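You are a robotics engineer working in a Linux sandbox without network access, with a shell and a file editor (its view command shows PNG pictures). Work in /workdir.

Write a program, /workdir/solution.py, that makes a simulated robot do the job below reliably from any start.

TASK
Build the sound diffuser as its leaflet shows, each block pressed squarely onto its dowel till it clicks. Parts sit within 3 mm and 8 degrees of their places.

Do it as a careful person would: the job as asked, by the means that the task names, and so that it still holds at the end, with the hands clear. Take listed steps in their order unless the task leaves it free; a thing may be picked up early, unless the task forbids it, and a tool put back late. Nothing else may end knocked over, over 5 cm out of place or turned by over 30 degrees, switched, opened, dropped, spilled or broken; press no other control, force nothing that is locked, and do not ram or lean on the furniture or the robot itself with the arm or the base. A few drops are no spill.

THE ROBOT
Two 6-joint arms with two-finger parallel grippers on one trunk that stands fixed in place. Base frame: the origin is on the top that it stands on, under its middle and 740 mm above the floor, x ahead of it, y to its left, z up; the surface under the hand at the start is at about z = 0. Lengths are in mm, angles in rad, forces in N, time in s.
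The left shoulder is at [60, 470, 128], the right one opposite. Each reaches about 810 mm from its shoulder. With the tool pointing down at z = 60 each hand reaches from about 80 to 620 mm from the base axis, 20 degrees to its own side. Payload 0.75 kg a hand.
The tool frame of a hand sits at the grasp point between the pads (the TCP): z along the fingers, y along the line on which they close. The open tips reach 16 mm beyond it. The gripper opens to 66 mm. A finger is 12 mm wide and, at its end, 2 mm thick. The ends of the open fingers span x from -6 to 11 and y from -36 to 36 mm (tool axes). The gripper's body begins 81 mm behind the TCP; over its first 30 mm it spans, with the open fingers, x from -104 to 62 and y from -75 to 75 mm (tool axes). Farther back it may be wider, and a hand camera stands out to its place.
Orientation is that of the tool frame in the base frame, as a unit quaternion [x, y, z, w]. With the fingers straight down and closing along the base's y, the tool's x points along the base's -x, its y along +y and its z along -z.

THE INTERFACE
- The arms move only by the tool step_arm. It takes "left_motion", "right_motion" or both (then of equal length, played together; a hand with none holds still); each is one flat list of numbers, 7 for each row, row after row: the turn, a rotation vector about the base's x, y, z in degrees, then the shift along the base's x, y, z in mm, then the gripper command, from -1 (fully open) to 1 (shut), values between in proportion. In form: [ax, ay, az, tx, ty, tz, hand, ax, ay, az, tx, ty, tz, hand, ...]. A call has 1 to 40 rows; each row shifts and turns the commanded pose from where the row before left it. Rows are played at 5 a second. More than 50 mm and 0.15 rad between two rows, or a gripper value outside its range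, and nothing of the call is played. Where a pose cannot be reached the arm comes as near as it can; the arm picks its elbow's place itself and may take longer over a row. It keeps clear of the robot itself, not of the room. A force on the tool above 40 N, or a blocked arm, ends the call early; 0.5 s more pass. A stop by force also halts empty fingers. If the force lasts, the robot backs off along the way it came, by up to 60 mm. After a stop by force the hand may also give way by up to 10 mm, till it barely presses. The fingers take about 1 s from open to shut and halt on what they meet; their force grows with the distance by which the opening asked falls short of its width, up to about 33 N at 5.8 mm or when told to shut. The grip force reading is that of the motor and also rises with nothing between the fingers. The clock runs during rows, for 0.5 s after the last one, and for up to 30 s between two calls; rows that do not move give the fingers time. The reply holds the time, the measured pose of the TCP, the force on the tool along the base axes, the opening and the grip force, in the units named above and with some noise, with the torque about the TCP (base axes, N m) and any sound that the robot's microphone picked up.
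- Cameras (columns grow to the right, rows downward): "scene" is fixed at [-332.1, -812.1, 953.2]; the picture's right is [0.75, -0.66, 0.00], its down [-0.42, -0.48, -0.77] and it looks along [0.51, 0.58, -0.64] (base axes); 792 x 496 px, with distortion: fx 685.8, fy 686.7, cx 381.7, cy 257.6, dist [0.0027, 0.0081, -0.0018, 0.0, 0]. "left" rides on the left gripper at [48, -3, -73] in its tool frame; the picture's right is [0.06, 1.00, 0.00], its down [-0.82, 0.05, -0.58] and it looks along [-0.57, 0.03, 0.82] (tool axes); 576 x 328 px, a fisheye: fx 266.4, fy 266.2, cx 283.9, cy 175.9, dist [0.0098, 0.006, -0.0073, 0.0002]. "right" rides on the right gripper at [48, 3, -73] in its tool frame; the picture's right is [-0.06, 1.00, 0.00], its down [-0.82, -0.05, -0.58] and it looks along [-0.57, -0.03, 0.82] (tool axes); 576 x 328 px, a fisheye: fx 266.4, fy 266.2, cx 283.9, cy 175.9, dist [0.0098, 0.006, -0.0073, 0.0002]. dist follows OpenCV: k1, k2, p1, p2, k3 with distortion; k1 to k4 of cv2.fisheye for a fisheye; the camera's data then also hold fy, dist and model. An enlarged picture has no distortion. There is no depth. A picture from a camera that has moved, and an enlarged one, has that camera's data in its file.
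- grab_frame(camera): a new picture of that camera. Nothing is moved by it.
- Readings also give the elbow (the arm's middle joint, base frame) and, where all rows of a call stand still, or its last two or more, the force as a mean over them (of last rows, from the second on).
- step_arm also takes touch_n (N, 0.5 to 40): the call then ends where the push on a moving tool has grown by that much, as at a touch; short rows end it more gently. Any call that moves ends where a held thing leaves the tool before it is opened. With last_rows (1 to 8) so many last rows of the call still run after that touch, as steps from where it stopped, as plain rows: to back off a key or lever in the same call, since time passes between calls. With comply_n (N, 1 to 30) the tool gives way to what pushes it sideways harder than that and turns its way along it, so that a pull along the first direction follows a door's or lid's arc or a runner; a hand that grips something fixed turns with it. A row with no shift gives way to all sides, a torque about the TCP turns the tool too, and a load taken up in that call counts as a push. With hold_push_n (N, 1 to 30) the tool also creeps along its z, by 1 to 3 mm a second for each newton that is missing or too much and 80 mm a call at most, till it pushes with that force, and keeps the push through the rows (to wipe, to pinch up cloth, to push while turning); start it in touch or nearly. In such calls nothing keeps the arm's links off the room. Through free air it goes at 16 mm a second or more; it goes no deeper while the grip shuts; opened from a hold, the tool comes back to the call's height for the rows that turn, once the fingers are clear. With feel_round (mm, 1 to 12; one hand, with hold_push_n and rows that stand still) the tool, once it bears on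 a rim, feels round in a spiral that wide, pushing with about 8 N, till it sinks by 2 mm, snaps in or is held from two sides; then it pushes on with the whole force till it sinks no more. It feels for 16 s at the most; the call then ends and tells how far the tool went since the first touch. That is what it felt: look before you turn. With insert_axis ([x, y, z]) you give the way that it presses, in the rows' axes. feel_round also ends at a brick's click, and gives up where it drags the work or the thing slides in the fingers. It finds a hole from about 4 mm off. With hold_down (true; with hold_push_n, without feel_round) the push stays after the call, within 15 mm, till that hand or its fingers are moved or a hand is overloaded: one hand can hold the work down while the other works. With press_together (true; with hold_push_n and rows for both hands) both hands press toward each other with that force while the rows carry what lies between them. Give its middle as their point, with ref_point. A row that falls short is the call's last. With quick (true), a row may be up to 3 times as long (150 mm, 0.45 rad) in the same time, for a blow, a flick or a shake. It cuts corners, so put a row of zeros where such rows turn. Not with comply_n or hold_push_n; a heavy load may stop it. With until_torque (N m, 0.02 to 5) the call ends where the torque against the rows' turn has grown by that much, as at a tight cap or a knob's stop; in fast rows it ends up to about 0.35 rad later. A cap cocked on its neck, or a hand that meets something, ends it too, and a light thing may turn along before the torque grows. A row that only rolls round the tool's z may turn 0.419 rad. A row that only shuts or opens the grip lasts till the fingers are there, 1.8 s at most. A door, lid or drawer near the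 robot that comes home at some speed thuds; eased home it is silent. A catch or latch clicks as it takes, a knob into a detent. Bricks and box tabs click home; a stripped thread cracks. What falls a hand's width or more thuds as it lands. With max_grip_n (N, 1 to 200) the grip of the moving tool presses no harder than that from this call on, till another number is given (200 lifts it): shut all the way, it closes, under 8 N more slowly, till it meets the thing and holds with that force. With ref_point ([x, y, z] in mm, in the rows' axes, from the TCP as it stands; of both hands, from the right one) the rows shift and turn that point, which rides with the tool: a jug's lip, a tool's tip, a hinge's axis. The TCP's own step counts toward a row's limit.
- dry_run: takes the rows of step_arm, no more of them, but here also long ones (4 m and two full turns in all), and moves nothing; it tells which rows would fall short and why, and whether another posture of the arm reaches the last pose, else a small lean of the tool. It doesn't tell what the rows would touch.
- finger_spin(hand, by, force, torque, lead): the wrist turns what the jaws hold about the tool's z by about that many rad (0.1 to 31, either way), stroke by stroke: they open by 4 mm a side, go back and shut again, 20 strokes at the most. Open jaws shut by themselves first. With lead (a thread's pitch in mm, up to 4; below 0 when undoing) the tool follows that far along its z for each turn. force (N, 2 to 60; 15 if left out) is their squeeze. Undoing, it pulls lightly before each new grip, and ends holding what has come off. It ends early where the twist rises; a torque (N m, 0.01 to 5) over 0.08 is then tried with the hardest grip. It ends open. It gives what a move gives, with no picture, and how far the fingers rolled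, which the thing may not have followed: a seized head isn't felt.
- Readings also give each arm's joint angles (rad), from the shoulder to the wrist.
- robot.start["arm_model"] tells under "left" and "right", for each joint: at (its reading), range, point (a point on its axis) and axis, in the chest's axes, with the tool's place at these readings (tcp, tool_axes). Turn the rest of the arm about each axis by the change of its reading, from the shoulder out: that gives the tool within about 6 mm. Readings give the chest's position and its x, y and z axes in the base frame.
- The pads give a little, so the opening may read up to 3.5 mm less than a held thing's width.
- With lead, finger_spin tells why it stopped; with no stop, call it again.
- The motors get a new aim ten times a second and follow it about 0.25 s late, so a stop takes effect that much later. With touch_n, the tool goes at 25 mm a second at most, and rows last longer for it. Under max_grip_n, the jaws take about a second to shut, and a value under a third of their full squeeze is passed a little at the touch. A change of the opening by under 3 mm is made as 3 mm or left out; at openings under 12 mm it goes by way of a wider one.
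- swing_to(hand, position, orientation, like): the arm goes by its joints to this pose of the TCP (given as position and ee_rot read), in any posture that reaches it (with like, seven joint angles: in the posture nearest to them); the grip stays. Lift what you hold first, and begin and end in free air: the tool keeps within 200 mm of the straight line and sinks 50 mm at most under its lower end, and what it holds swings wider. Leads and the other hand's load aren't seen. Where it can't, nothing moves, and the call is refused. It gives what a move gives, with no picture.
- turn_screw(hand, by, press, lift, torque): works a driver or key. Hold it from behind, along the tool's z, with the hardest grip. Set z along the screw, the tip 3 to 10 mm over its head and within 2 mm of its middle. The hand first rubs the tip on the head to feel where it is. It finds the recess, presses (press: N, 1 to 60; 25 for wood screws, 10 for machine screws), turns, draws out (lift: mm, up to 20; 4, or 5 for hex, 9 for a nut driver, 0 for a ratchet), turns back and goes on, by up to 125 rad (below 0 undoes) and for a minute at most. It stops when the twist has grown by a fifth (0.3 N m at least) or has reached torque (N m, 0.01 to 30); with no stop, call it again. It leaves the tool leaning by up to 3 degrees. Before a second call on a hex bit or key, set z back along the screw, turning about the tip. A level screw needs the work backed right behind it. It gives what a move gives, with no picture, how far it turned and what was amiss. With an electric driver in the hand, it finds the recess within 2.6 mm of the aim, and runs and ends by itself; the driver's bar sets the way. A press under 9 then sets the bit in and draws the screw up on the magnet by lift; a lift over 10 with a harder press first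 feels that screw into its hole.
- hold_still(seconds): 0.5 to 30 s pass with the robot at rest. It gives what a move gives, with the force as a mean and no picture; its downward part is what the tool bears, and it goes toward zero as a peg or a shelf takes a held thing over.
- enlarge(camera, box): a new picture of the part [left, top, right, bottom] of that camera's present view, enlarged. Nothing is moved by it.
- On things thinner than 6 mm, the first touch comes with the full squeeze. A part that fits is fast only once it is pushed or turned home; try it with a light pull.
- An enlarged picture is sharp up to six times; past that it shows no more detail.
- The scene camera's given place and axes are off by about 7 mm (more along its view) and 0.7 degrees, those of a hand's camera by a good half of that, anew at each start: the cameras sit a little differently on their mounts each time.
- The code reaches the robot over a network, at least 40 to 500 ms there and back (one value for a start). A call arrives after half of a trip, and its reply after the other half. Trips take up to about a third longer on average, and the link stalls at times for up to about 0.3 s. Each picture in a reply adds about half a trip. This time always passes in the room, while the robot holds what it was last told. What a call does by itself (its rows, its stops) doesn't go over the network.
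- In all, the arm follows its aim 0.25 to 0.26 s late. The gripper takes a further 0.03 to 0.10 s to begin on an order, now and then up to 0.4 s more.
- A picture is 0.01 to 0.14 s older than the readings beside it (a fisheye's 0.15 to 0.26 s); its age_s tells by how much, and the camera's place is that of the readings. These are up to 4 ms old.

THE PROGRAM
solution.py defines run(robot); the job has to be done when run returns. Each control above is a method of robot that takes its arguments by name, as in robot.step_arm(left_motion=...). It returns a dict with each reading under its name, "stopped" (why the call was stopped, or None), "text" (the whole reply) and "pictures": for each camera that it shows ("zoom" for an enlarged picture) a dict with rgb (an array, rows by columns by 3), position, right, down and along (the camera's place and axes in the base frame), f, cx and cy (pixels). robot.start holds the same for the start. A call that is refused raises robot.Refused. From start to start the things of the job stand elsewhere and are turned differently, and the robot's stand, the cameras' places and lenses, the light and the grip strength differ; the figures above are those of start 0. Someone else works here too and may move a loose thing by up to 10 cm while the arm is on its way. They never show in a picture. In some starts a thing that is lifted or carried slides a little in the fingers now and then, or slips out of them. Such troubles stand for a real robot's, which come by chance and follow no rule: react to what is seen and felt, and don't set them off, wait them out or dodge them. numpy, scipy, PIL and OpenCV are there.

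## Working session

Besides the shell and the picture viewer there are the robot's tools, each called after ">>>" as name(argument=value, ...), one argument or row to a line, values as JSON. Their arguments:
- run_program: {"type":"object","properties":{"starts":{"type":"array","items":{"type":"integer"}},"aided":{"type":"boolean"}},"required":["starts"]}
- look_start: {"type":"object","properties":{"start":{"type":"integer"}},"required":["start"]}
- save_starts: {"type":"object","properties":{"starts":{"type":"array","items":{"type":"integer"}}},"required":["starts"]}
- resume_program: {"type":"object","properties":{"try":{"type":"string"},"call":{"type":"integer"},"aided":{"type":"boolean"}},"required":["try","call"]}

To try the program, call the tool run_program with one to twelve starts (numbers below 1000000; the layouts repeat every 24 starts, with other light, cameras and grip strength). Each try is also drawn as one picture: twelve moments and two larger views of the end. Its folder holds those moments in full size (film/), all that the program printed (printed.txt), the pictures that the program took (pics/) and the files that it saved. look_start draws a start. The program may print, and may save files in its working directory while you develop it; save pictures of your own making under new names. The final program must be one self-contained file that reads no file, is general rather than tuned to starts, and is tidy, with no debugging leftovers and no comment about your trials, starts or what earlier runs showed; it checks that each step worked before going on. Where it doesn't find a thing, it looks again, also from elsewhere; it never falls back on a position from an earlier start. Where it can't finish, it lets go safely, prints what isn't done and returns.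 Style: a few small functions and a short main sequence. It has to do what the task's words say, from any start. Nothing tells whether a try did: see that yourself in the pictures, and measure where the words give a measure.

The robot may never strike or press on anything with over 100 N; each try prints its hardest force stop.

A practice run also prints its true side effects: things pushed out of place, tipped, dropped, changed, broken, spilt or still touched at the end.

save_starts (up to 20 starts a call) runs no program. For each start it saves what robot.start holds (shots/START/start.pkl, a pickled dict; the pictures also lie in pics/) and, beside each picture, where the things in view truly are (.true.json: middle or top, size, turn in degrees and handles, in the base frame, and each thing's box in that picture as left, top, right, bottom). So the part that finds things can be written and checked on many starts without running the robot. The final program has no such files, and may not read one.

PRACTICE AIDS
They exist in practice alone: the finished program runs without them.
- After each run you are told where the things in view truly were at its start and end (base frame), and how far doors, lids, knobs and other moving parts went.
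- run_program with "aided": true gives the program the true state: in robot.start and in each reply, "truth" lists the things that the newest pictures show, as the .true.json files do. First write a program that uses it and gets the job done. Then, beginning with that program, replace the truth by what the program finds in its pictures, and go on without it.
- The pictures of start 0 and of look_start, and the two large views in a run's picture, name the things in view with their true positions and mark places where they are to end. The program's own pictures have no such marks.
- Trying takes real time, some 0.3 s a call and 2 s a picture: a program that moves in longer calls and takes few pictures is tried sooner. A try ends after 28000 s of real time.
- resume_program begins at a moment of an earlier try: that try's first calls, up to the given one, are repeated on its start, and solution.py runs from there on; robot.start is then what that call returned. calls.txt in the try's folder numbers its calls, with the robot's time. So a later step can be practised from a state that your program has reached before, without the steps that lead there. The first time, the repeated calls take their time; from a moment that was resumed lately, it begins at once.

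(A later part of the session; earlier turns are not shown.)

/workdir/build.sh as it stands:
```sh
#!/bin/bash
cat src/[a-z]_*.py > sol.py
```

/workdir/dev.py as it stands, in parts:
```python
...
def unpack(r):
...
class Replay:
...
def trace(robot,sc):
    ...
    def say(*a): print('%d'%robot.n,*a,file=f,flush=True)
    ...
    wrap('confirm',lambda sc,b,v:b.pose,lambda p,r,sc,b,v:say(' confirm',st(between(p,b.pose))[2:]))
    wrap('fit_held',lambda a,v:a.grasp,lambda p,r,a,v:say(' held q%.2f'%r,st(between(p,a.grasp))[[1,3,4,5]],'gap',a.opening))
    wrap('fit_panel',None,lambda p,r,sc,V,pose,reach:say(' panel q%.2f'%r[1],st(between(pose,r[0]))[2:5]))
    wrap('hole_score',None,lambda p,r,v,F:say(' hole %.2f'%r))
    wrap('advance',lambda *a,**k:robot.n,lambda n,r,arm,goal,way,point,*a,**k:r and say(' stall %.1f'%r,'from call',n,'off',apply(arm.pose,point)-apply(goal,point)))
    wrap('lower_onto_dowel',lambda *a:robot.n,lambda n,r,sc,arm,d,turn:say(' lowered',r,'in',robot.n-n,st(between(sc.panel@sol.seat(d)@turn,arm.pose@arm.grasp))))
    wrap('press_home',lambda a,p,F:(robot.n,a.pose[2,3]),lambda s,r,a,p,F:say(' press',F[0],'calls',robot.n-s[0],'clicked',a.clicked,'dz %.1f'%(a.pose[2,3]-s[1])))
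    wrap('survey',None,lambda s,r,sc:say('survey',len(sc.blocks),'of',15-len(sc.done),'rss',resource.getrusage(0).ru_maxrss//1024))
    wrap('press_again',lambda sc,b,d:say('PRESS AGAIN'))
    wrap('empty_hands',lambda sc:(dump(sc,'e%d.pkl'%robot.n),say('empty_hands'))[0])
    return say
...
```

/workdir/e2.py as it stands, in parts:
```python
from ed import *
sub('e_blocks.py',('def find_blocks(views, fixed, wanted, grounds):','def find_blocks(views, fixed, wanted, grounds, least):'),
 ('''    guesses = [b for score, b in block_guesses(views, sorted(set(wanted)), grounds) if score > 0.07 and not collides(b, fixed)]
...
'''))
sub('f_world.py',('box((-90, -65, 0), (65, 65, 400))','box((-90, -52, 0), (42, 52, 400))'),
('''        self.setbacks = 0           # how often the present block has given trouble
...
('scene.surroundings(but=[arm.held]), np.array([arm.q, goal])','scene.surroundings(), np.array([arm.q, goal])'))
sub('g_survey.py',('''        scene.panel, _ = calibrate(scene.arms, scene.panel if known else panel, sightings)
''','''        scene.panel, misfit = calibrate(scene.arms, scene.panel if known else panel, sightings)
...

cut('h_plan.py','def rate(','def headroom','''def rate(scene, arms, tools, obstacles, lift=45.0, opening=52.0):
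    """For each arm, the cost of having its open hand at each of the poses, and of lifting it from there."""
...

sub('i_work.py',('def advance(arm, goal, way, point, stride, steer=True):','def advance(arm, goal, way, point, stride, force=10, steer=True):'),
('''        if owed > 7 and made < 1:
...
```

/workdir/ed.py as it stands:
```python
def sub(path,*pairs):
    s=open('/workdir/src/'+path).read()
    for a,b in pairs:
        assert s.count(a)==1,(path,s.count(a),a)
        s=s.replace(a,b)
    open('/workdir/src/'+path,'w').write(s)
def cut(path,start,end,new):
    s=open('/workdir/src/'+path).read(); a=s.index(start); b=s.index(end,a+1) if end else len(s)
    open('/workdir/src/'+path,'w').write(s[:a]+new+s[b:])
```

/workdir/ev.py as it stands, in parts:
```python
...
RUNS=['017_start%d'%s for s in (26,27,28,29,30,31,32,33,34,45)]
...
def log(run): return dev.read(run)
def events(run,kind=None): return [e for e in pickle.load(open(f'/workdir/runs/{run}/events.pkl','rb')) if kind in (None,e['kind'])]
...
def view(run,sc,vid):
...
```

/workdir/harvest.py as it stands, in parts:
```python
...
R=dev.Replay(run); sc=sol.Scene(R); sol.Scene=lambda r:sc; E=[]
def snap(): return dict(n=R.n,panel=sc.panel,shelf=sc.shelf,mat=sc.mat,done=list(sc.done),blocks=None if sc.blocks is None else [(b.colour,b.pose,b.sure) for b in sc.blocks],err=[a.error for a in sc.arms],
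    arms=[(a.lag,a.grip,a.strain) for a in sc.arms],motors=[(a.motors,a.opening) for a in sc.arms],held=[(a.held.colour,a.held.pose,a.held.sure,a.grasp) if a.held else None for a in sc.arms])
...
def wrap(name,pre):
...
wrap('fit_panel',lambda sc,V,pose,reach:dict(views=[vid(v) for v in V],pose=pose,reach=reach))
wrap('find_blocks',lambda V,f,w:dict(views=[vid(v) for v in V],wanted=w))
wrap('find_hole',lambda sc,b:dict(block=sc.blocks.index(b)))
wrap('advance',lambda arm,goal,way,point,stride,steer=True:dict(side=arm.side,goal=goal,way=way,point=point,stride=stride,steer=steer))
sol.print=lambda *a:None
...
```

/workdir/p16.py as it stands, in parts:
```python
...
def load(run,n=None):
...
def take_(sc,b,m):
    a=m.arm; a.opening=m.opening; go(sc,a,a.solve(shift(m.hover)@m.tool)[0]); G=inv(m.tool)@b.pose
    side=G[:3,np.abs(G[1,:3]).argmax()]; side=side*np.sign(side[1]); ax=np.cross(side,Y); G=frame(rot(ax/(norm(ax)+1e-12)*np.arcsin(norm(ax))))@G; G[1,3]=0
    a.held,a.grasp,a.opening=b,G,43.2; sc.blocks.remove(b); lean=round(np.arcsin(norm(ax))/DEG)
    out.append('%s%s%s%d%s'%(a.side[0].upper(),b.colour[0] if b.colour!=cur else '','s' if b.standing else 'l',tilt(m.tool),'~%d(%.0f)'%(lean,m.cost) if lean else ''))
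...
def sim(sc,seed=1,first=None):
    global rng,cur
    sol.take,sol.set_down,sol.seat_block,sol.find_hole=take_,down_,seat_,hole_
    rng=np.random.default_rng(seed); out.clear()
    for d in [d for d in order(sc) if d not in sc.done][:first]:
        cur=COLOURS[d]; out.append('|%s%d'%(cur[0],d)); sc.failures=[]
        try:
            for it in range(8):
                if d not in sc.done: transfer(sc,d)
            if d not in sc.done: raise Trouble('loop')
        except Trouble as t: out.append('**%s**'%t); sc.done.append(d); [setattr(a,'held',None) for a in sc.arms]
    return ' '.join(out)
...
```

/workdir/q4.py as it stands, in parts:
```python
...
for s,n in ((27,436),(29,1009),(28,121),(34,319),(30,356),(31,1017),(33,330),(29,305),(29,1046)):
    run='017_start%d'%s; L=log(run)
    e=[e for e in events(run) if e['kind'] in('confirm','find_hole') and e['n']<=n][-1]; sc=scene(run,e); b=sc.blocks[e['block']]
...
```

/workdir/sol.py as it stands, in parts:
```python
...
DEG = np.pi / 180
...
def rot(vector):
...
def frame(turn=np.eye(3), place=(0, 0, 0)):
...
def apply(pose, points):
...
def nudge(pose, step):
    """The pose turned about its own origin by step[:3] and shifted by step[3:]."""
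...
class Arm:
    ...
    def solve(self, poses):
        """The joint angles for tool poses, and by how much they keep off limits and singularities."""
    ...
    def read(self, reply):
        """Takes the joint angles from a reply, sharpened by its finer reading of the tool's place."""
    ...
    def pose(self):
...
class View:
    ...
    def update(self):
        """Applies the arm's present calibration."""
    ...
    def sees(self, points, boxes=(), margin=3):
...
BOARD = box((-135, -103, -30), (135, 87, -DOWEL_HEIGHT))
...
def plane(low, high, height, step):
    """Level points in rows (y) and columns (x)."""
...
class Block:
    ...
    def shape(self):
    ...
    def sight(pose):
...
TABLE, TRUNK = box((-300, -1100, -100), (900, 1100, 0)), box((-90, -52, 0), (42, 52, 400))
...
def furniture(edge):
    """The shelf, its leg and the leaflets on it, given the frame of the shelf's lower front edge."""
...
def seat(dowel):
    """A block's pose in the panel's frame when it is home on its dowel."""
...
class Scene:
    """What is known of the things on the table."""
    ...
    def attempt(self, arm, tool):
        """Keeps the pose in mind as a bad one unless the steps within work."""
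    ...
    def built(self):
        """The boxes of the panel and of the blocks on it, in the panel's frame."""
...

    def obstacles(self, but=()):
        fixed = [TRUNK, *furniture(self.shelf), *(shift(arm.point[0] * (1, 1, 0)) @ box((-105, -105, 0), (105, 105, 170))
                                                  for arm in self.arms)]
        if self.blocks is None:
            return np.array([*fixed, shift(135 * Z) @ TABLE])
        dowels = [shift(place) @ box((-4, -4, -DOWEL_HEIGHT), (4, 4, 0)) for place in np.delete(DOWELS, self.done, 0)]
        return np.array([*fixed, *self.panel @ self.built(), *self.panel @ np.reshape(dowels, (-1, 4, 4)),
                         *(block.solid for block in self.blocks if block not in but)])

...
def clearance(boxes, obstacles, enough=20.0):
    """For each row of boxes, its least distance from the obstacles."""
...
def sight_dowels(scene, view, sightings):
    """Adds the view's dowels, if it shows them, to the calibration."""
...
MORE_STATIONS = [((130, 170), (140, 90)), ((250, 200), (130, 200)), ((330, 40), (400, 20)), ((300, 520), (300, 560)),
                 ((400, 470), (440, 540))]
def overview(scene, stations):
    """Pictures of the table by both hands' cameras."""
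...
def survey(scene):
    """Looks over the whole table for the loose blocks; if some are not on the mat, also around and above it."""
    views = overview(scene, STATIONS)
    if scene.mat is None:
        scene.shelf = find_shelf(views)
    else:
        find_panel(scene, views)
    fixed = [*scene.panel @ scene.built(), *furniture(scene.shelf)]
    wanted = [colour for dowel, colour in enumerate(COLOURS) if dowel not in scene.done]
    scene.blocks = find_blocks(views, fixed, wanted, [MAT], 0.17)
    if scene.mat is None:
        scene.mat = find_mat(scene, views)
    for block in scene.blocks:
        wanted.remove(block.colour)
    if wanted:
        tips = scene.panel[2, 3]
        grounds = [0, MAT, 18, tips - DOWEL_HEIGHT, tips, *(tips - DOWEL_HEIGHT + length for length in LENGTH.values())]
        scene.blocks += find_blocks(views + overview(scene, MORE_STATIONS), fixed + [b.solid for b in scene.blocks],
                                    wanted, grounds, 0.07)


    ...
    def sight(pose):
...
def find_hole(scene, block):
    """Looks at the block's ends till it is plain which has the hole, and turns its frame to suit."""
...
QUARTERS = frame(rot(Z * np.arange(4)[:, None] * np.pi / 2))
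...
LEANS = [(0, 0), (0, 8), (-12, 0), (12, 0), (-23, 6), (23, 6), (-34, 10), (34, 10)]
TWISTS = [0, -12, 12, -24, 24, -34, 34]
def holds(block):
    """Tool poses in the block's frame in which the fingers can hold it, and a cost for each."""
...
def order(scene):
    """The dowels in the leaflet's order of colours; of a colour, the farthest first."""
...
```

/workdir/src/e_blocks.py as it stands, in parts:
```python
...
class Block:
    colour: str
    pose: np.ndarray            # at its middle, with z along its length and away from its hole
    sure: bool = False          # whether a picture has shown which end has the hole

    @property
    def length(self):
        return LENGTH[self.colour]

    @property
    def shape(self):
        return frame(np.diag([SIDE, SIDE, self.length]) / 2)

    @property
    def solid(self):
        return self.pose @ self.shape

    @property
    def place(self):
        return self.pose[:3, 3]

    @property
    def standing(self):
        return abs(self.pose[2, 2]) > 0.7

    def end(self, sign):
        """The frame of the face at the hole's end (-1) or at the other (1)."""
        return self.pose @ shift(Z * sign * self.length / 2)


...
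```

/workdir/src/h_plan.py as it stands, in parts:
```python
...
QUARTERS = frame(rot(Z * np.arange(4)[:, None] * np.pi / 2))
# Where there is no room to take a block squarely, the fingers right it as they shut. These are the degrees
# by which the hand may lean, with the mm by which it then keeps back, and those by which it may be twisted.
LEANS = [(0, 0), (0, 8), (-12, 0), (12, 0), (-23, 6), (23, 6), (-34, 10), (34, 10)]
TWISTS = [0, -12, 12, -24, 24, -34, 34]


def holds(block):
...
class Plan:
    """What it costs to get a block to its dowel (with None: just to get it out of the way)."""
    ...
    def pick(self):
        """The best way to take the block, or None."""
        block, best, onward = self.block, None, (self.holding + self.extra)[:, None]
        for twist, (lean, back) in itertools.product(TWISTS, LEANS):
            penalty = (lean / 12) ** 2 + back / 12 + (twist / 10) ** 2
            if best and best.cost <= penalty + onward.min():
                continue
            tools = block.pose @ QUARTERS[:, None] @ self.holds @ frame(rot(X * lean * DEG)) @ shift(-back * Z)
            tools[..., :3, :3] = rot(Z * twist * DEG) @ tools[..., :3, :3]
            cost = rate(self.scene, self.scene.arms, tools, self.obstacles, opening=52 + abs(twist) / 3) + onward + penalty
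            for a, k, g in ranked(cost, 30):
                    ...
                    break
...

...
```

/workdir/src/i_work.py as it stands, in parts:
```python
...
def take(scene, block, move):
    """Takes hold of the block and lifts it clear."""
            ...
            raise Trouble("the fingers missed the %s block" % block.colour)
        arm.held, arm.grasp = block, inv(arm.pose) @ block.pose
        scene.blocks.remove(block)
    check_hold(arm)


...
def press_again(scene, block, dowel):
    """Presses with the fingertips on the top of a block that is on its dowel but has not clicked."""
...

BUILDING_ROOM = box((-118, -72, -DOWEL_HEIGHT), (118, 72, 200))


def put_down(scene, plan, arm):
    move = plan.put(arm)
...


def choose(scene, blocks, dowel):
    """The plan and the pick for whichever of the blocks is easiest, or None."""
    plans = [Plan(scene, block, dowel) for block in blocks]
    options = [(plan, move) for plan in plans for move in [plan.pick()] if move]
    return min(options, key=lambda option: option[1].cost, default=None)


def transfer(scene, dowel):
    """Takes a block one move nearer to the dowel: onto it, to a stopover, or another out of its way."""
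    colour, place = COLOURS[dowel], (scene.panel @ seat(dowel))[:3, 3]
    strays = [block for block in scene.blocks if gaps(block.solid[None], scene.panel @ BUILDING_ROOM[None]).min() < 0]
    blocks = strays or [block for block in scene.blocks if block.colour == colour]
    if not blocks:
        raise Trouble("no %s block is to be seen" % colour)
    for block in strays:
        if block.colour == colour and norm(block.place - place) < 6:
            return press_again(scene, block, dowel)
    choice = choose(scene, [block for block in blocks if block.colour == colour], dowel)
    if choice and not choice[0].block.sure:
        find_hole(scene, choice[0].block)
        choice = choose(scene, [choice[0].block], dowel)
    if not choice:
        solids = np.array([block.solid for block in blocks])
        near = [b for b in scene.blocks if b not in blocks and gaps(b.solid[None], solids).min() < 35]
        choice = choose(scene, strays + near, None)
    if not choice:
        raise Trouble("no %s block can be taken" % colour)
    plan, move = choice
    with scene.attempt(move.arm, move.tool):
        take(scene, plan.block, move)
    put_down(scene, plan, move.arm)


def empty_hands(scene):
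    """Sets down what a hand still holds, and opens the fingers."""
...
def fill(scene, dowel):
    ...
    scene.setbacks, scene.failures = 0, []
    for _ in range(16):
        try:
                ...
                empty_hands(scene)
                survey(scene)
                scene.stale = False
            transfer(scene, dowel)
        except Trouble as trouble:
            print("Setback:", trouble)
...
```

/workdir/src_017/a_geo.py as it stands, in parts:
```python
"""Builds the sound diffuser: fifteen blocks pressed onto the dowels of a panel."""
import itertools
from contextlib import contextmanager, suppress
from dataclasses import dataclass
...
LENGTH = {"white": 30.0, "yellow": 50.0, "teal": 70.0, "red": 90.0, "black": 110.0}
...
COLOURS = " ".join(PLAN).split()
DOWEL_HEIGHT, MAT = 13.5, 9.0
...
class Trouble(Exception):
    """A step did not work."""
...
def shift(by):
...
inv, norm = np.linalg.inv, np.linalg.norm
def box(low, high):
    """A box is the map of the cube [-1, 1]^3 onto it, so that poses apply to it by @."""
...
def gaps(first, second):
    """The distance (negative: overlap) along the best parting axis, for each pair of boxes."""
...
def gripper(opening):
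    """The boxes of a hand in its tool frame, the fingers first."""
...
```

```bash
cd /workdir && cat > e3.py <<'E'
from ed import *
sub('a_geo.py',('import itertools\n','import copy\nimport itertools\n'))
sub('e_blocks.py',('''    sure: bool = False          # whether a picture has shown which end has the hole
''','''    sure: bool = False          # whether a picture has shown which end has the hole
    urgent: bool = False        # whether the growing diffuser is going to hem it in
'''))
open('src/h_plan.py','a').write('''

def choose(scene, blocks, dowel):
    """The plan and the pick for whichever of the blocks is easiest, or None."""
    plans = [Plan(scene, block, dowel) for block in blocks]
    options = [(plan, move) for plan in plans for move in [plan.pick()] if move]
    return min(options, key=lambda option: option[1].cost, default=None)


def pick_alone(scene, block, done):
    """The best way to take the block if no other were loose and the given dowels had their blocks."""
    scene = copy.copy(scene)
    scene.blocks, scene.done = [], done
    return Plan(scene, block, None).pick()


def in_the_way(scene, blocks):
    """The other loose blocks that keep the hand from these."""
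    moves = [move for block in blocks for move in [pick_alone(scene, block, scene.done)] if move]
    hands = np.array([shift(part * move.hover) @ move.tool @ gripper(move.opening) for move in moves for part in (0, 0.5, 1)])
    return [other for other in scene.blocks if moves and other not in blocks and clearance(hands, [other.solid]).min() < 8]


def is_urgent(scene, block):
    """Whether the block will be much harder to take when its turn comes than it is now."""
    if gaps(block.solid[None], scene.panel @ BUILDING_ROOM[None]).min() > 120:
        return False
    now = pick_alone(scene, block, scene.done)
    later = pick_alone(scene, block, [dowel for dowel, colour in enumerate(COLOURS) if LENGTH[colour] <= block.length])
    return bool(now) and (not later or later.cost > now.cost + 4)
''')
sub('h_plan.py',('TWISTS = [0, -12, 12, -24, 24, -34, 34]\n','TWISTS = [0, -12, 12, -24, 24, -34, 34]\nBUILDING_ROOM = box((-118, -72, -DOWEL_HEIGHT), (118, 72, 200))\n'))
cut('i_work.py','BUILDING_ROOM = box','def put_down','')
cut('i_work.py','def choose(','def empty_hands','''def transfer(scene, dowel):
    """Takes a block one move nearer to the dowel: onto it, to a stopover, or another out of its way."""
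    colour, place = COLOURS[dowel], (scene.panel @ seat(dowel))[:3, 3]
    strays = [block for block in scene.blocks if gaps(block.solid[None], scene.panel @ BUILDING_ROOM[None]).min() < 0]
    blocks = (strays or [block for block in scene.blocks if block.urgent and scene.setbacks < 2]
              or [block for block in scene.blocks if block.colour == colour])
    if not blocks:
        raise Trouble("no %s block is to be seen" % colour)
    for block in strays:
        if block.colour == colour and norm(block.place - place) < 6:
            return press_again(scene, block, dowel)
    choice = choose(scene, [block for block in blocks if block.colour == colour], dowel)
    if choice and not choice[0].block.sure:
        find_hole(scene, choice[0].block)
        choice = choose(scene, [choice[0].block], dowel)
    for _ in range(3):
        choice = choice or choose(scene, blocks, None)
        blocks = [] if choice else in_the_way(scene, blocks)
    if not choice:
        raise Trouble("no %s block can be taken" % colour)
    plan, move = choice
    with scene.attempt(move.arm, move.tool):
        take(scene, plan.block, move)
    put_down(scene, plan, move.arm)


''')
sub('i_work.py',('''        arm.held, arm.grasp = block, inv(arm.pose) @ block.pose
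''','''        arm.held, arm.grasp, block.urgent = block, inv(arm.pose) @ block.pose, False
'''),('''                survey(scene)
''','''                survey(scene)
                for block in scene.blocks:
                    block.urgent = is_urgent(scene, block)
'''),('for _ in range(16):','for _ in range(20):'))
E
python3 e3.py && ./build.sh && sed -i 's/a.held,a.grasp,a.opening=b,G,43.2;/a.held,a.grasp,a.opening=b,G,43.2; b.urgent=False;/; s/    rng=np.random.default_rng(seed); out.clear()/    rng=np.random.default_rng(seed); out.clear()\n    for b in sc.blocks: b.urgent=is_urgent(sc,b); out.extend(["U"+b.colour[0]]*b.urgent)/' p16.py && (python3 p16.py 017_start30 017_start28 017_start34 017_start27 017_start45 & python3 p16.py 017_start29 017_start31 017_start33 017_start32 015_start14 016_start16; wait) | cut -c1-200
```

```text
Traceback (most recent call last):
  File "/workdir/p16.py", line 41, in <module>
    sc=load(*run.split(':')); t0=time.time(); s=sim(sc); print(run,len(sc.blocks),'%.0fs'%(time.time()-t0),s,flush=True)
                                                ~~~^^^^
  File "/workdir/p16.py", line 30, in sim
    for b in sc.blocks: b.urgent=is_urgent(sc,b); out.extend(["U"+b.colour[0]]*b.urgent)
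                                                             ~~~~~~~~~~~~~~~~~^~~~~~~~~
TypeError: can't multiply sequence by non-int of type 'numpy.bool'
Traceback (most recent call last):
  File "/workdir/p16.py", line 41, in <module>
    sc=load(*run.split(':')); t0=time.time(); s=sim(sc); print(run,len(sc.blocks),'%.0fs'%(time.time()-t0),s,flush=True)
                                                ~~~^^^^
  File "/workdir/p16.py", line 30, in sim
    for b in sc.blocks: b.urgent=is_urgent(sc,b); out.extend(["U"+b.colour[0]]*b.urgent)
                                                             ~~~~~~~~~~~~~~~~~^~~~~~~~~
TypeError: can't multiply sequence by non-int of type 'numpy.bool'
```

```bash
cd /workdir && sed -i 's/\]\*b.urgent)/]*int(b.urgent))/' p16.py && (python3 p16.py 017_start30 017_start28 017_start34 017_start27 017_start45 & python3 p16.py 017_start29 017_start31 017_start33 017_start32 015_start14 016_start16; wait) | awk '{s=$0; n=gsub(/[LR][a-z]?[sl]-?[0-9]/,"&",s); print substr($0,1,130), "... moves",n, "fails", gsub(/\*\*/,"&",s)/2}'
```

```text
017_start29 0 44s |w5 Rs-30>-30 |w11 Rs-15>-15 |w3 Ls15>15 Rs0>0 |y12 Rs0>0 |y1 Rs0>0 |y9 Rs0>0 |t10 Rs-30>-30 |t7 Ll0>0 Ll45>-45  ... moves 24 fails 0
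017_start30 1 57s |w3 Ls0>0 Rs0>0 |w11 Ls0>0 |w5 Ls0>0 |y1 Rs0>0 Ls0>0 |y12 Rs0>0 |y9 Rs0>0 |t7 Rl30>-60 Rs-15>-15 |t4 Ll30>-60 Rs ... moves 23 fails 2
017_start31 0 50s |w5 Ls-30>-30 |w11 Ls0>0 |w3 Ls-15>-15 |y1 Rs-15>-15 |y12 Rs0>0 Ls0>0 |y9 Rs0>0 |t10 Ls-30>-30 |t7 Rl45>-45 Ls-1 ... moves 25 fails 0
017_start28 0 45s |w5 Ls-15>-14 |w11 Ls-30>-29 |w3 Ls0>0 |y12 Ls-30>-29 |y1 Rs-15>-14 |y9 Rs15~12(3)>15 Ls0>0 |t10 Rs-30>-29 |t7 R ... moves 24 fails 0
017_start34 0 29s |w11 Ls0>0 |w3 Ls0>0 |w5 Ls30>30 Ls0>0 |y9 Ls-30>-30 |y12 Rs-15>-15 |y1 Rs-30>-30 |t10 Rl45>-45 Rs0>0 |t4 Rl30>- ... moves 24 fails 0
017_start33 0 46s |w5 Ls-30>-30 |w11 Ls0>0 |w3 Ls0~12(2)>0 |y12 Rs-15>-15 |y1 Rs0>0 |y9 Rs0>0 |t10 Rl15>-75 Ls-15>-15 |t7 Rl-45>45 ... moves 25 fails 0
017_start27 0 57s |w5 Ls0>0 |w11 Ls-15>-15 |w3 Ls13>15 Rs0>0 |y1 Rs0>0 |y12 Rs0>0 |y9 Rs-45>-45 Rs0>0 |t10 Ll30>-60 Ls0>0 |t7 Rl-4 ... moves 27 fails 0
017_start32 0 57s |w5 Rs0>0 |w11 Rs-15>-15 |w3 Ls0>0 Rs0>0 |y12 Rs0>0 |y1 Rs0>0 |y9 Rs0>0 |t10 Rl0>0 Rl45>-45 Rs0>0 |t7 Ll0>0 Rl45 ... moves 29 fails 0
017_start45 0 51s |w3 Ls-15>-15 |w11 Ls0>0 |w5 Ls-45>-45 Ls0>0 |y1 Rs-1>0 Ls0>0 |y12 Ls15>15 Ls0>0 |y9 Rs-30>-30 |t7 Rl45>-45 Ls0> ... moves 30 fails 0
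015_start14 0 68s |w3 Ls-15>-15 |w11 Ls0>0 |w5 Ls0>0 |y1 Rs0>0 Ls0>0 |y12 Rs0>0 |y9 Rs0>0 |t4 Ls0>0 Rs0>0 |t7 Rl0>0 Rl45>-45 Ls0>0 ... moves 30 fails 0
016_start16 0 33s |y12 Rs-14>-15 |y1 Rs0>0 |y9 Rs0~12(2)>0 Ls0>0 |t7 Rl30>-60 Ls0>0 |t10 Rl30>-60 Rs0>0 |t4 Ll15>-75 Ls0>0 |r8 Rs0 ... moves 21 fails 0
```

```bash
cd /workdir && cat > r9.py <<'E'
import p16; from p16 import *
sc=load('017_start30'); b=[b for b in sc.blocks if b.colour=='teal' and b.place[0]>490][0]; b.sure=True; print(b.pose)
sc.blocks=[b]
P=Plan(sc,b,None); m=P.pick(); print(m)
R=[]
names=['table','mat','trunk','shelf','leg','leaf','base','base','board']+['dowel']*15
for tw,(lean,back) in itertools.product(TWISTS,LEANS+[(45,12),(-45,12),(17,3),(-17,3),(28,8),(-28,8)]):
    T=b.pose@QUARTERS[:,None]@P.holds@frame(rot(X*lean*DEG))@shift(-back*Z); T[...,:3,:3]=rot(Z*tw*DEG)@T[...,:3,:3]; T=T.reshape(-1,4,4); T=T[T[:,2,2]<-.2]
    room=clearance(T[:,None]@gripper(62),P.obstacles,12); sp=np.array([a.solve(T)[1] for a in sc.arms]).max(0); room[sp<0]=-99
    i=room.argmax(); own=clearance((T[i]@gripper(62))[None],[b.solid])[0]; G=gaps(T[i]@gripper(62),P.obstacles)
    R.append((round(room[i],1),tw,lean,round(own,1),T[i,:3,2].round(2).tolist(),(inv(T[i])@b.pose)[:3,3].round().tolist(),[(int(G[:,j].argmin()),names[j],round(float(G[:,j].min()))) for j in np.argsort(G.min(0))[:3]]))
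for r in sorted(R)[::-1][:12]: print('   ',*r)
E
python3 r9.py
```

```text
[[  0.   -1.   -0.1 501.8]
 [ -0.   -0.1   1.  -91.1]
 [ -1.   -0.   -0.   28.9]
 [  0.    0.    0.    1. ]]
None
    0.8 34 0 -11.2 [0.47, -0.53, -0.71] [12.0, 5.0, 1.0] [(11, 'shelf', 1), (4, 'board', 2), (12, 'leaf', 6)]
    -1.3 34 28 -4.5 [0.36, 0.31, -0.88] [-14.0, -6.0, 17.0] [(7, 'board', -1), (10, 'shelf', -1), (1, 'mat', 1)]
    -1.4 34 34 -0.4 [0.06, -0.91, -0.42] [-11.0, -6.0, 43.0] [(12, 'shelf', -1), (13, 'mat', 1), (0, 'board', 5)]
    -1.6 34 17 -9.5 [0.39, 0.01, -0.92] [-1.0, 2.0, 7.0] [(7, 'board', -2), (10, 'shelf', 0), (1, 'mat', 1)]
    -1.6 34 0 -15.5 [0.47, -0.53, -0.71] [12.0, 9.0, -7.0] [(6, 'board', -2), (12, 'shelf', -1), (0, 'mat', 5)]
    -2.0 34 12 -8.4 [0.33, -0.05, -0.94] [15.0, 13.0, 6.0] [(10, 'shelf', -2), (5, 'board', -2), (1, 'mat', 1)]
    -2.0 34 -17 -9.1 [0.39, 0.01, -0.92] [1.0, -2.0, 7.0] [(4, 'board', -2), (11, 'shelf', -1), (0, 'mat', 0)]
    -2.3 0 23 2.4 [0.39, 0.05, -0.92] [-19.0, 2.0, 11.0] [(5, 'board', -2), (8, 'shelf', 0), (1, 'mat', 1)]
    -2.5 24 17 -5.3 [0.38, -0.06, -0.92] [-1.0, 2.0, 7.0] [(5, 'board', -3), (10, 'shelf', -2), (1, 'mat', 1)]
    -2.5 -12 -23 -0.1 [0.4, -0.03, -0.92] [19.0, -6.0, 9.0] [(4, 'board', -3), (9, 'shelf', 1), (0, 'mat', 1)]
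    -2.6 0 -23 2.4 [0.39, 0.05, -0.92] [19.0, -2.0, 11.0] [(4, 'board', -3), (9, 'shelf', 0), (0, 'mat', 1)]
    -2.9 24 28 -3.6 [0.41, 0.25, -0.88] [-16.0, -4.0, 16.0] [(5, 'board', -3), (8, 'shelf', -1), (1, 'mat', 1)]
```

```bash
cd /workdir && cat > e4.py <<'E'
from ed import *
cut('h_plan.py','# Where there is no room','TWISTS =','''# Where there is no room to take a block squarely, the fingers right it as they shut. These are the degrees by
# which the hand may lean, with the mm by which it then keeps aside and back, and those by which it may be twisted.
LEANS = [(0, 0, 0), (0, 0, 8), *((s * lean, -s * aside, back) for s in (-1, 1) for lean, aside, back in (
    (12, 0, 0), (12, 2, 10), (18, 3, 14), (23, 1, 6), (25, 3.5, 14), (34, 2, 10)))]
''')
sub('h_plan.py',('for twist, (lean, back) in','for twist, (lean, aside, back) in'),('self.holds @ frame(rot(X * lean * DEG)) @ shift(-back * Z)','self.holds @ frame(rot(X * lean * DEG)) @ shift((0, aside, -back))'))
E
python3 e4.py; ./build.sh; cat > r9.py <<'E'
import p16; from p16 import *
for n in (79,351):
  sc=load('017_start30',n); b=[b for b in sc.blocks if b.colour=='teal' and b.place[0]>490][0]; b.sure=True
  sc.blocks=[b]
  P=Plan(sc,b,None); m=P.pick(); print(m and (m.arm.side,m.tool[:3,2].round(2),m.opening,m.cost,m.hover))
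  R=[]
  names=['table','mat','trunk','shelf','leg','leaf','base','base','board']+['blk']*len(sc.done)+['dowel']*15
  for tw,(lean,aside,back) in itertools.product(TWISTS[:3],LEANS):
    T=b.pose@QUARTERS[:,None]@P.holds@frame(rot(X*lean*DEG))@shift((0,aside,-back)); T[...,:3,:3]=rot(Z*tw*DEG)@T[...,:3,:3]; T=T.reshape(-1,4,4); T=T[T[:,2,2]<-.2]
    room=clearance(T[:,None]@gripper(56),P.obstacles,12); sp=np.array([a.solve(T)[1] for a in sc.arms]).max(0); room[sp<0]=-99
    i=room.argmax(); own=clearance((T[i]@gripper(56))[None],[b.solid])[0]; G=gaps(T[i]@gripper(56),P.obstacles)
    R.append((round(room[i],1),tw,lean,back,round(own,1),T[i,:3,2].round(2).tolist(),(inv(T[i])@b.pose)[:3,3].round().tolist(),[(int(G[:,j].argmin()),names[j],round(float(G[:,j].min()))) for j in np.argsort(G.min(0))[:3]]))
  for r in sorted(R)[::-1][:6]: print('   ',*r)
E
python3 r9.py
```

```text
('right', array([ 0.3,  0. , -0.9]), np.float64(56.0), np.float64(4.217945931873693), array([-18.8,  -2.5,  56.9]))
    3.7 -12 25 14 -0.8 [0.41, -0.27, -0.87] [-19.0, 6.0, 13.0] [(8, 'shelf', 4), (5, 'board', 4), (1, 'mat', 9)]
    3.7 -12 -25 14 -1.8 [0.41, -0.27, -0.87] [19.0, -6.0, 13.0] [(9, 'shelf', 4), (4, 'board', 4), (0, 'mat', 8)]
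    3.0 0 -25 14 -0.9 [0.39, 0.29, -0.87] [1.0, -6.0, 19.0] [(4, 'board', 3), (9, 'shelf', 4), (0, 'mat', 9)]
    2.9 0 25 14 -0.9 [0.39, 0.29, -0.87] [-1.0, 6.0, 19.0] [(5, 'board', 3), (8, 'shelf', 4), (1, 'mat', 8)]
    2.4 12 25 14 -4.7 [0.48, -0.08, -0.87] [-17.0, 1.0, 16.0] [(8, 'shelf', 2), (5, 'board', 3), (1, 'mat', 9)]
    2.3 0 18 14 1.0 [0.34, -0.21, -0.92] [18.0, 6.0, 23.0] [(8, 'shelf', 2), (5, 'board', 3), (12, 'leaf', 10)]
None
    2.3 -12 -18 14 -1.5 [0.31, -0.03, -0.95] [-18.0, -1.0, 20.0] [(9, 'shelf', 2), (8, 'blk', 2), (2, 'board', 5)]
    2.2 0 25 14 -0.9 [0.43, 0.05, -0.9] [-1.0, 6.0, 19.0] [(5, 'board', 2), (12, 'blk', 3), (8, 'shelf', 3)]
    2.1 -12 18 14 -0.5 [0.31, -0.03, -0.95] [18.0, 1.0, 20.0] [(8, 'shelf', 2), (9, 'blk', 2), (3, 'board', 4)]
    2.0 0 -25 14 -0.9 [0.39, 0.29, -0.87] [18.0, -8.0, 23.0] [(9, 'shelf', 2), (4, 'board', 4), (12, 'blk', 6)]
    2.0 -12 -25 14 -3.3 [0.43, -0.04, -0.9] [19.0, -9.0, 17.0] [(9, 'shelf', 2), (12, 'blk', 3), (4, 'board', 3)]
    1.8 -12 25 14 -3.7 [0.45, 0.2, -0.87] [-18.0, 12.0, 21.0] [(12, 'blk', 2), (8, 'shelf', 2), (5, 'board', 3)]
```

```bash
cd /workdir
cat > r10.py <<'E'
import p16; from p16 import *
runs=['017_start%d'%s for s in (27,28,29,30,31,32,33,34,45)]+['015_start14']
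mode=sys.argv[1]; rng=np.random.default_rng(0); res=[]
for run in runs:
    sc=load(run); B=list(sc.blocks); k=0
    while k<14:
        b0=B[rng.integers(len(B))]; O=order(sc); mine=[d for d in O if COLOURS[d]==b0.colour]
        done=O[:O.index(mine[rng.integers(3)])]
        a=rng.random()*7; d=rng.uniform(30,100)*np.array([np.cos(a),np.sin(a),0])
        if mode=='move': pose=nudge(b0.pose,np.r_[0,0,rng.uniform(-.6,.6),d])
        else: pose=frame(rot(Z*rng.random()*7)@rot(Y*np.pi/2),(*(b0.place+d)[:2],31))
        b=Block(b0.colour,pose,True); inside=np.abs(apply(inv(sc.mat),b.place)[:2]).max()<1
        if not inside:
            if mode=='move': continue
            b.pose=shift(-9*Z)@b.pose
        sc.blocks=[o for o in B if o.length>=b.length and o is not b0]
        if gaps(b.solid[None],sc.obstacles()).min()<(6 if mode=='move' else 1): continue
        k+=1; m=pick_alone(sc,b,done); res.append(m.cost if m else 99)
        if not m or m.cost>9: print(run,b.colour,b.standing,b.place,'shelf',sc.shelf[0,3],'panel gap %.0f'%gaps(b.solid[None],(sc.panel@BOARD)[None]).min(),res[-1])
res=np.array(res); print(mode,len(res),'none',(res==99).mean(),'>9',(res>9).mean(),'>4',(res>4).mean())
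E
(python3 r10.py move > /tmp/a & python3 r10.py drop > /tmp/b; wait); cat /tmp/a /tmp/b
```

```text
move 140 none 0.0 >9 0.0 >4 0.007142857142857143
017_start28 yellow False [ 492.2 -357.3   22. ] shelf 484.0 panel gap 284 99
017_start30 teal False [542.9 -67.8  22. ] shelf 538.0 panel gap 40 99
017_start30 teal False [ 531.4 -280.1   22. ] shelf 538.0 panel gap 118 99
017_start31 black False [520.3 240.4  22. ] shelf 537.9795146085241 panel gap 73 99
017_start45 teal False [539.3 389.4  22. ] shelf 537.9795146085241 panel gap 190 99
015_start14 red False [554.6 302.8  22. ] shelf 544.0 panel gap 94 99
drop 140 none 0.04285714285714286 >9 0.04285714285714286 >4 0.06428571428571428
```

```bash
cd /workdir && cat > r11.py <<'E'
from ev import *
import sol,os
for run in RUNS[int(sys.argv[1])::2]:
    if not os.path.exists(f'runs/{run}/sight.pkl'): continue
    R=type('R',(),{})(); R.start=dev.unpack(log(run)[0][2]); sc=Scene(R); S=[]; out=[]
    cal=sol.calibrate
    def c2(*a): r=cal(*a); M.append(r[1]); return r
    sol.calibrate=c2
    for call,side,m,o,p,c in pickle.load(open(f'runs/{run}/sight.pkl','rb')):
        v=view(run,sc,(call,side,m,o)); M=[]; n=len(S); f=sight_dowels(sc,v,S); out.append(('%.1f'%M[0] if f else '-')+('x' if f and len(S)==n else ''))
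    sol.calibrate=cal
    print(run[-2:],' '.join(out),(sc.panel@BOARD)[:3,3],flush=True)
E
(python3 r11.py 0 & python3 r11.py 1; wait)
cat > r12.py <<'E'
from ev import *
import sol
run='017_start33'; e=events(run,'find_blocks')[0]; sc=scene(run,e); V=[view(run,sc,v) for v in e['views']]
def fake(sc,arm,q): arm.motors=q-arm.error[:6]
sol.travel=fake
def look2(arm,points=None):
    v=copy.copy(V[0 if arm.side=='right' else 8]); v.motors=arm.motors; v.update(); return v
sol.look=look2
V2=overview(sc,MORE_STATIONS); P=plane((0,-680),(600,681),45,40.)
for W in (V,V+V2):
    n=sum(v.sees(P.reshape(-1,3),sc.obstacles()[:6]).reshape(P.shape[:2]).astype(int) for v in W)
    for r in n.T[::-1]: print(''.join('%x'%min(x,15) for x in r[::-1]))
    print()
print([v.eye for v in V2[:5]])
E
python3 r12.py
```

```text
27 0.2 0.4 0.5 0.6 0.5 0.5 0.5 0.5 0.8 0.7 0.7 0.7 0.7 0.7 0.7 0.6 0.6 0.6 0.6 0.6 [391.5 -84.   17.6]
26 0.3 0.2 0.3 0.4 0.4 11.1x 0.5 0.5 0.5 0.5 0.5 0.5 0.5 0.5 0.5 0.5 0.5 0.5 0.5 0.5 [387.2 -78.   17.9]
29 0.3 0.3 0.3 0.3 0.3 0.4 0.4 0.4 0.4 0.4 0.4 0.4 0.4 0.4 0.4 0.4 0.6 0.6 0.6 0.6 0.7 [410.7 -71.3  17.7]
28 0.2 0.4 0.4 0.4 0.5 0.5 0.5 0.5 0.9 0.8 0.8 0.8 0.8 0.7 0.7 0.7 0.7 0.7 0.7 0.7 0.7 [413.1  90.4  18.2]
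31 0.2 0.2 0.2 0.3 0.4 0.4 0.5 0.5 0.5 0.5 0.5 0.5 0.5 0.6 0.6 0.6 0.6 0.6 0.6 [395.7  -3.5  18.1]
30 0.2 0.3 0.4 0.4 0.4 0.4 0.4 0.4 0.4 0.4 0.4 0.4 0.4 0.4 0.4 0.4 0.4 0.4 0.4 0.4 0.4 [381.5  -3.3  17.1]
33 0.3 0.4 0.4 0.5 0.5 0.5 0.6 0.6 0.6 0.6 0.6 0.6 0.6 0.6 0.5 0.5 0.5 0.5 0.5 0.5 0.5 [361.2 -10.7  18.1]
32 0.4 0.4 0.4 0.5 0.5 0.5 0.5 0.5 0.5 0.5 0.5 0.5 0.5 0.5 0.5 0.5 0.5 0.5 0.5 0.5 [ 370.5 -110.    18.4]
45 0.3 0.5 0.5 0.5 0.5 0.6 0.6 0.6 0.6 0.6 0.6 0.6 0.6 0.6 0.6 0.6 0.8 0.7 0.7 0.7 [380.6  24.9  17.2]
34 0.2 0.6 0.6 0.6 0.5 0.6 0.5 0.5 0.6 0.6 0.5 0.5 0.6 0.6 0.6 0.6 0.6 0.7 0.6 [359.8  67.2  18. ]
11113445556644435454344476555432111
11135656667667865665677677667652232
23347777777678888697877777777765431
12344667777676776687777667777543311
01333566776676775547667667776533210
12233467776687644444767667775542100
11234457888889655454687888766554210
01134555888889444454477788666652110
01123444477764443324446667553221100
01111122244432222222223432221111100
00100000112221222222112221100000100
00000000112211222222111211100000000
00000000000000000000000000000000000
00000000000000000000000000000000000
00000000000000000000000000000000000

22224556667756669688565587666543222
3335787788879ab99aa99a9889889874454
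455699888988abbbcadbbaa999988987653
245668788889babbaacabbb989988765533
2355577788789abb898aaaa878887755432
344556899877aaa77887b99879997764322
334566799899bc9888879ba999988776432
23245666989abc7678867aa999777763232
12234555478aa8876846889778664332211
12222344366765667676556654443222211
11200000234454556665445443200000211
00000000234444556665443432200000000
00000000112223334433332221100000000
00000000112223330003322211100000000
00000000111222220002222211100000000

[array([ 128.6, -166.4,  379.9]), array([ 248.4, -196.4,  379.6]), array([331.7, -36.5, 379.6]), array([ 298.6, -516.5,  378.7]), array([ 398.8, -466.7,  378.3])]
```

```bash
cd /workdir && cat > e5.py <<'E'
from ed import *
cut('f_world.py','    def obstacles(self','        dowels = [','''    def fixtures(self):
        feet = [shift(arm.point[0] * (1, 1, 0)) @ box((-105, -105, 0), (105, 105, 170)) for arm in self.arms]
        return [TRUNK, *feet, *furniture(self.shelf)]

    def obstacles(self, but=()):
        if self.blocks is None:
            return np.array([*self.fixtures(), shift(135 * Z) @ TABLE])
''')
sub('f_world.py',('np.array([*fixed, *self.panel','np.array([*self.fixtures(), *self.panel'))
sub('g_survey.py',('fixed = [*scene.panel @ scene.built(), *furniture(scene.shelf)]','fixed = [*scene.panel @ scene.built(), *scene.fixtures()]'))
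E
python3 e5.py && ./build.sh && sed -i 's/\[(b.colour,b.pose,b.sure) for b in sc.blocks\]/[(b.colour,b.pose,b.sure,b.urgent) for b in sc.blocks]/' dev.py harvest.py && sed -i "s/lambda V,f,w:dict(views=\[vid(v) for v in V\],wanted=w)/lambda V,f,w,g,l:dict(views=[vid(v) for v in V],wanted=list(w),fixed=f,grounds=g)/; s/stride,steer=True:dict/stride,force=10,steer=True:dict/" harvest.py && python3 - <<'E'
s=open('/workdir/dev.py').read()
s=s.replace("    wrap('press_again'","    wrap('is_urgent',None,lambda s,r,sc,b:r and say('URGENT',b.colour,b.place))\n    wrap('find_blocks',None,lambda s,r,V,f,w,g,l:len(g)>1 and say('THOROUGH',w,[(b.colour,b.place,b.pose[2,:3]) for b in r]))\n    wrap('press_again'")
open('/workdir/dev.py','w').write(s)
E
python3 -m pyflakes sol.py 2>/dev/null; python3 p16.py 017_start30 | cut -c1-300; cp sol.py sol019.py; cp -r src src_019; cmp wrapper.py solution.py; rm -rf runs/00*/pics runs/01[0-6]*/pics
```

```text
017_start30 0 55s Ut |w3 Rtl0~18(4)>0 Ls0>0 Rs0>0 |w11 Ls0>0 |w5 Ls0>0 |y1 Rs0>0 Ls0>0 |y12 Rs0>0 |y9 Rs0>0 |t7 Rl30>-60 Rs-15>-15 |t4 Rl30>-60 Rs0>0 |t10 Ll30>30 Ll30>-60 Ls0>0 |r8 Rl30>-60 Rs0>0 |r0 Ll15>-75 Ls0>0 |r14 Ll30>-60 Rs0>0 |b2 Rs-30>-30 |b6 Ll-15>75 Ls-15>-15 |b13 **no black block is to
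```

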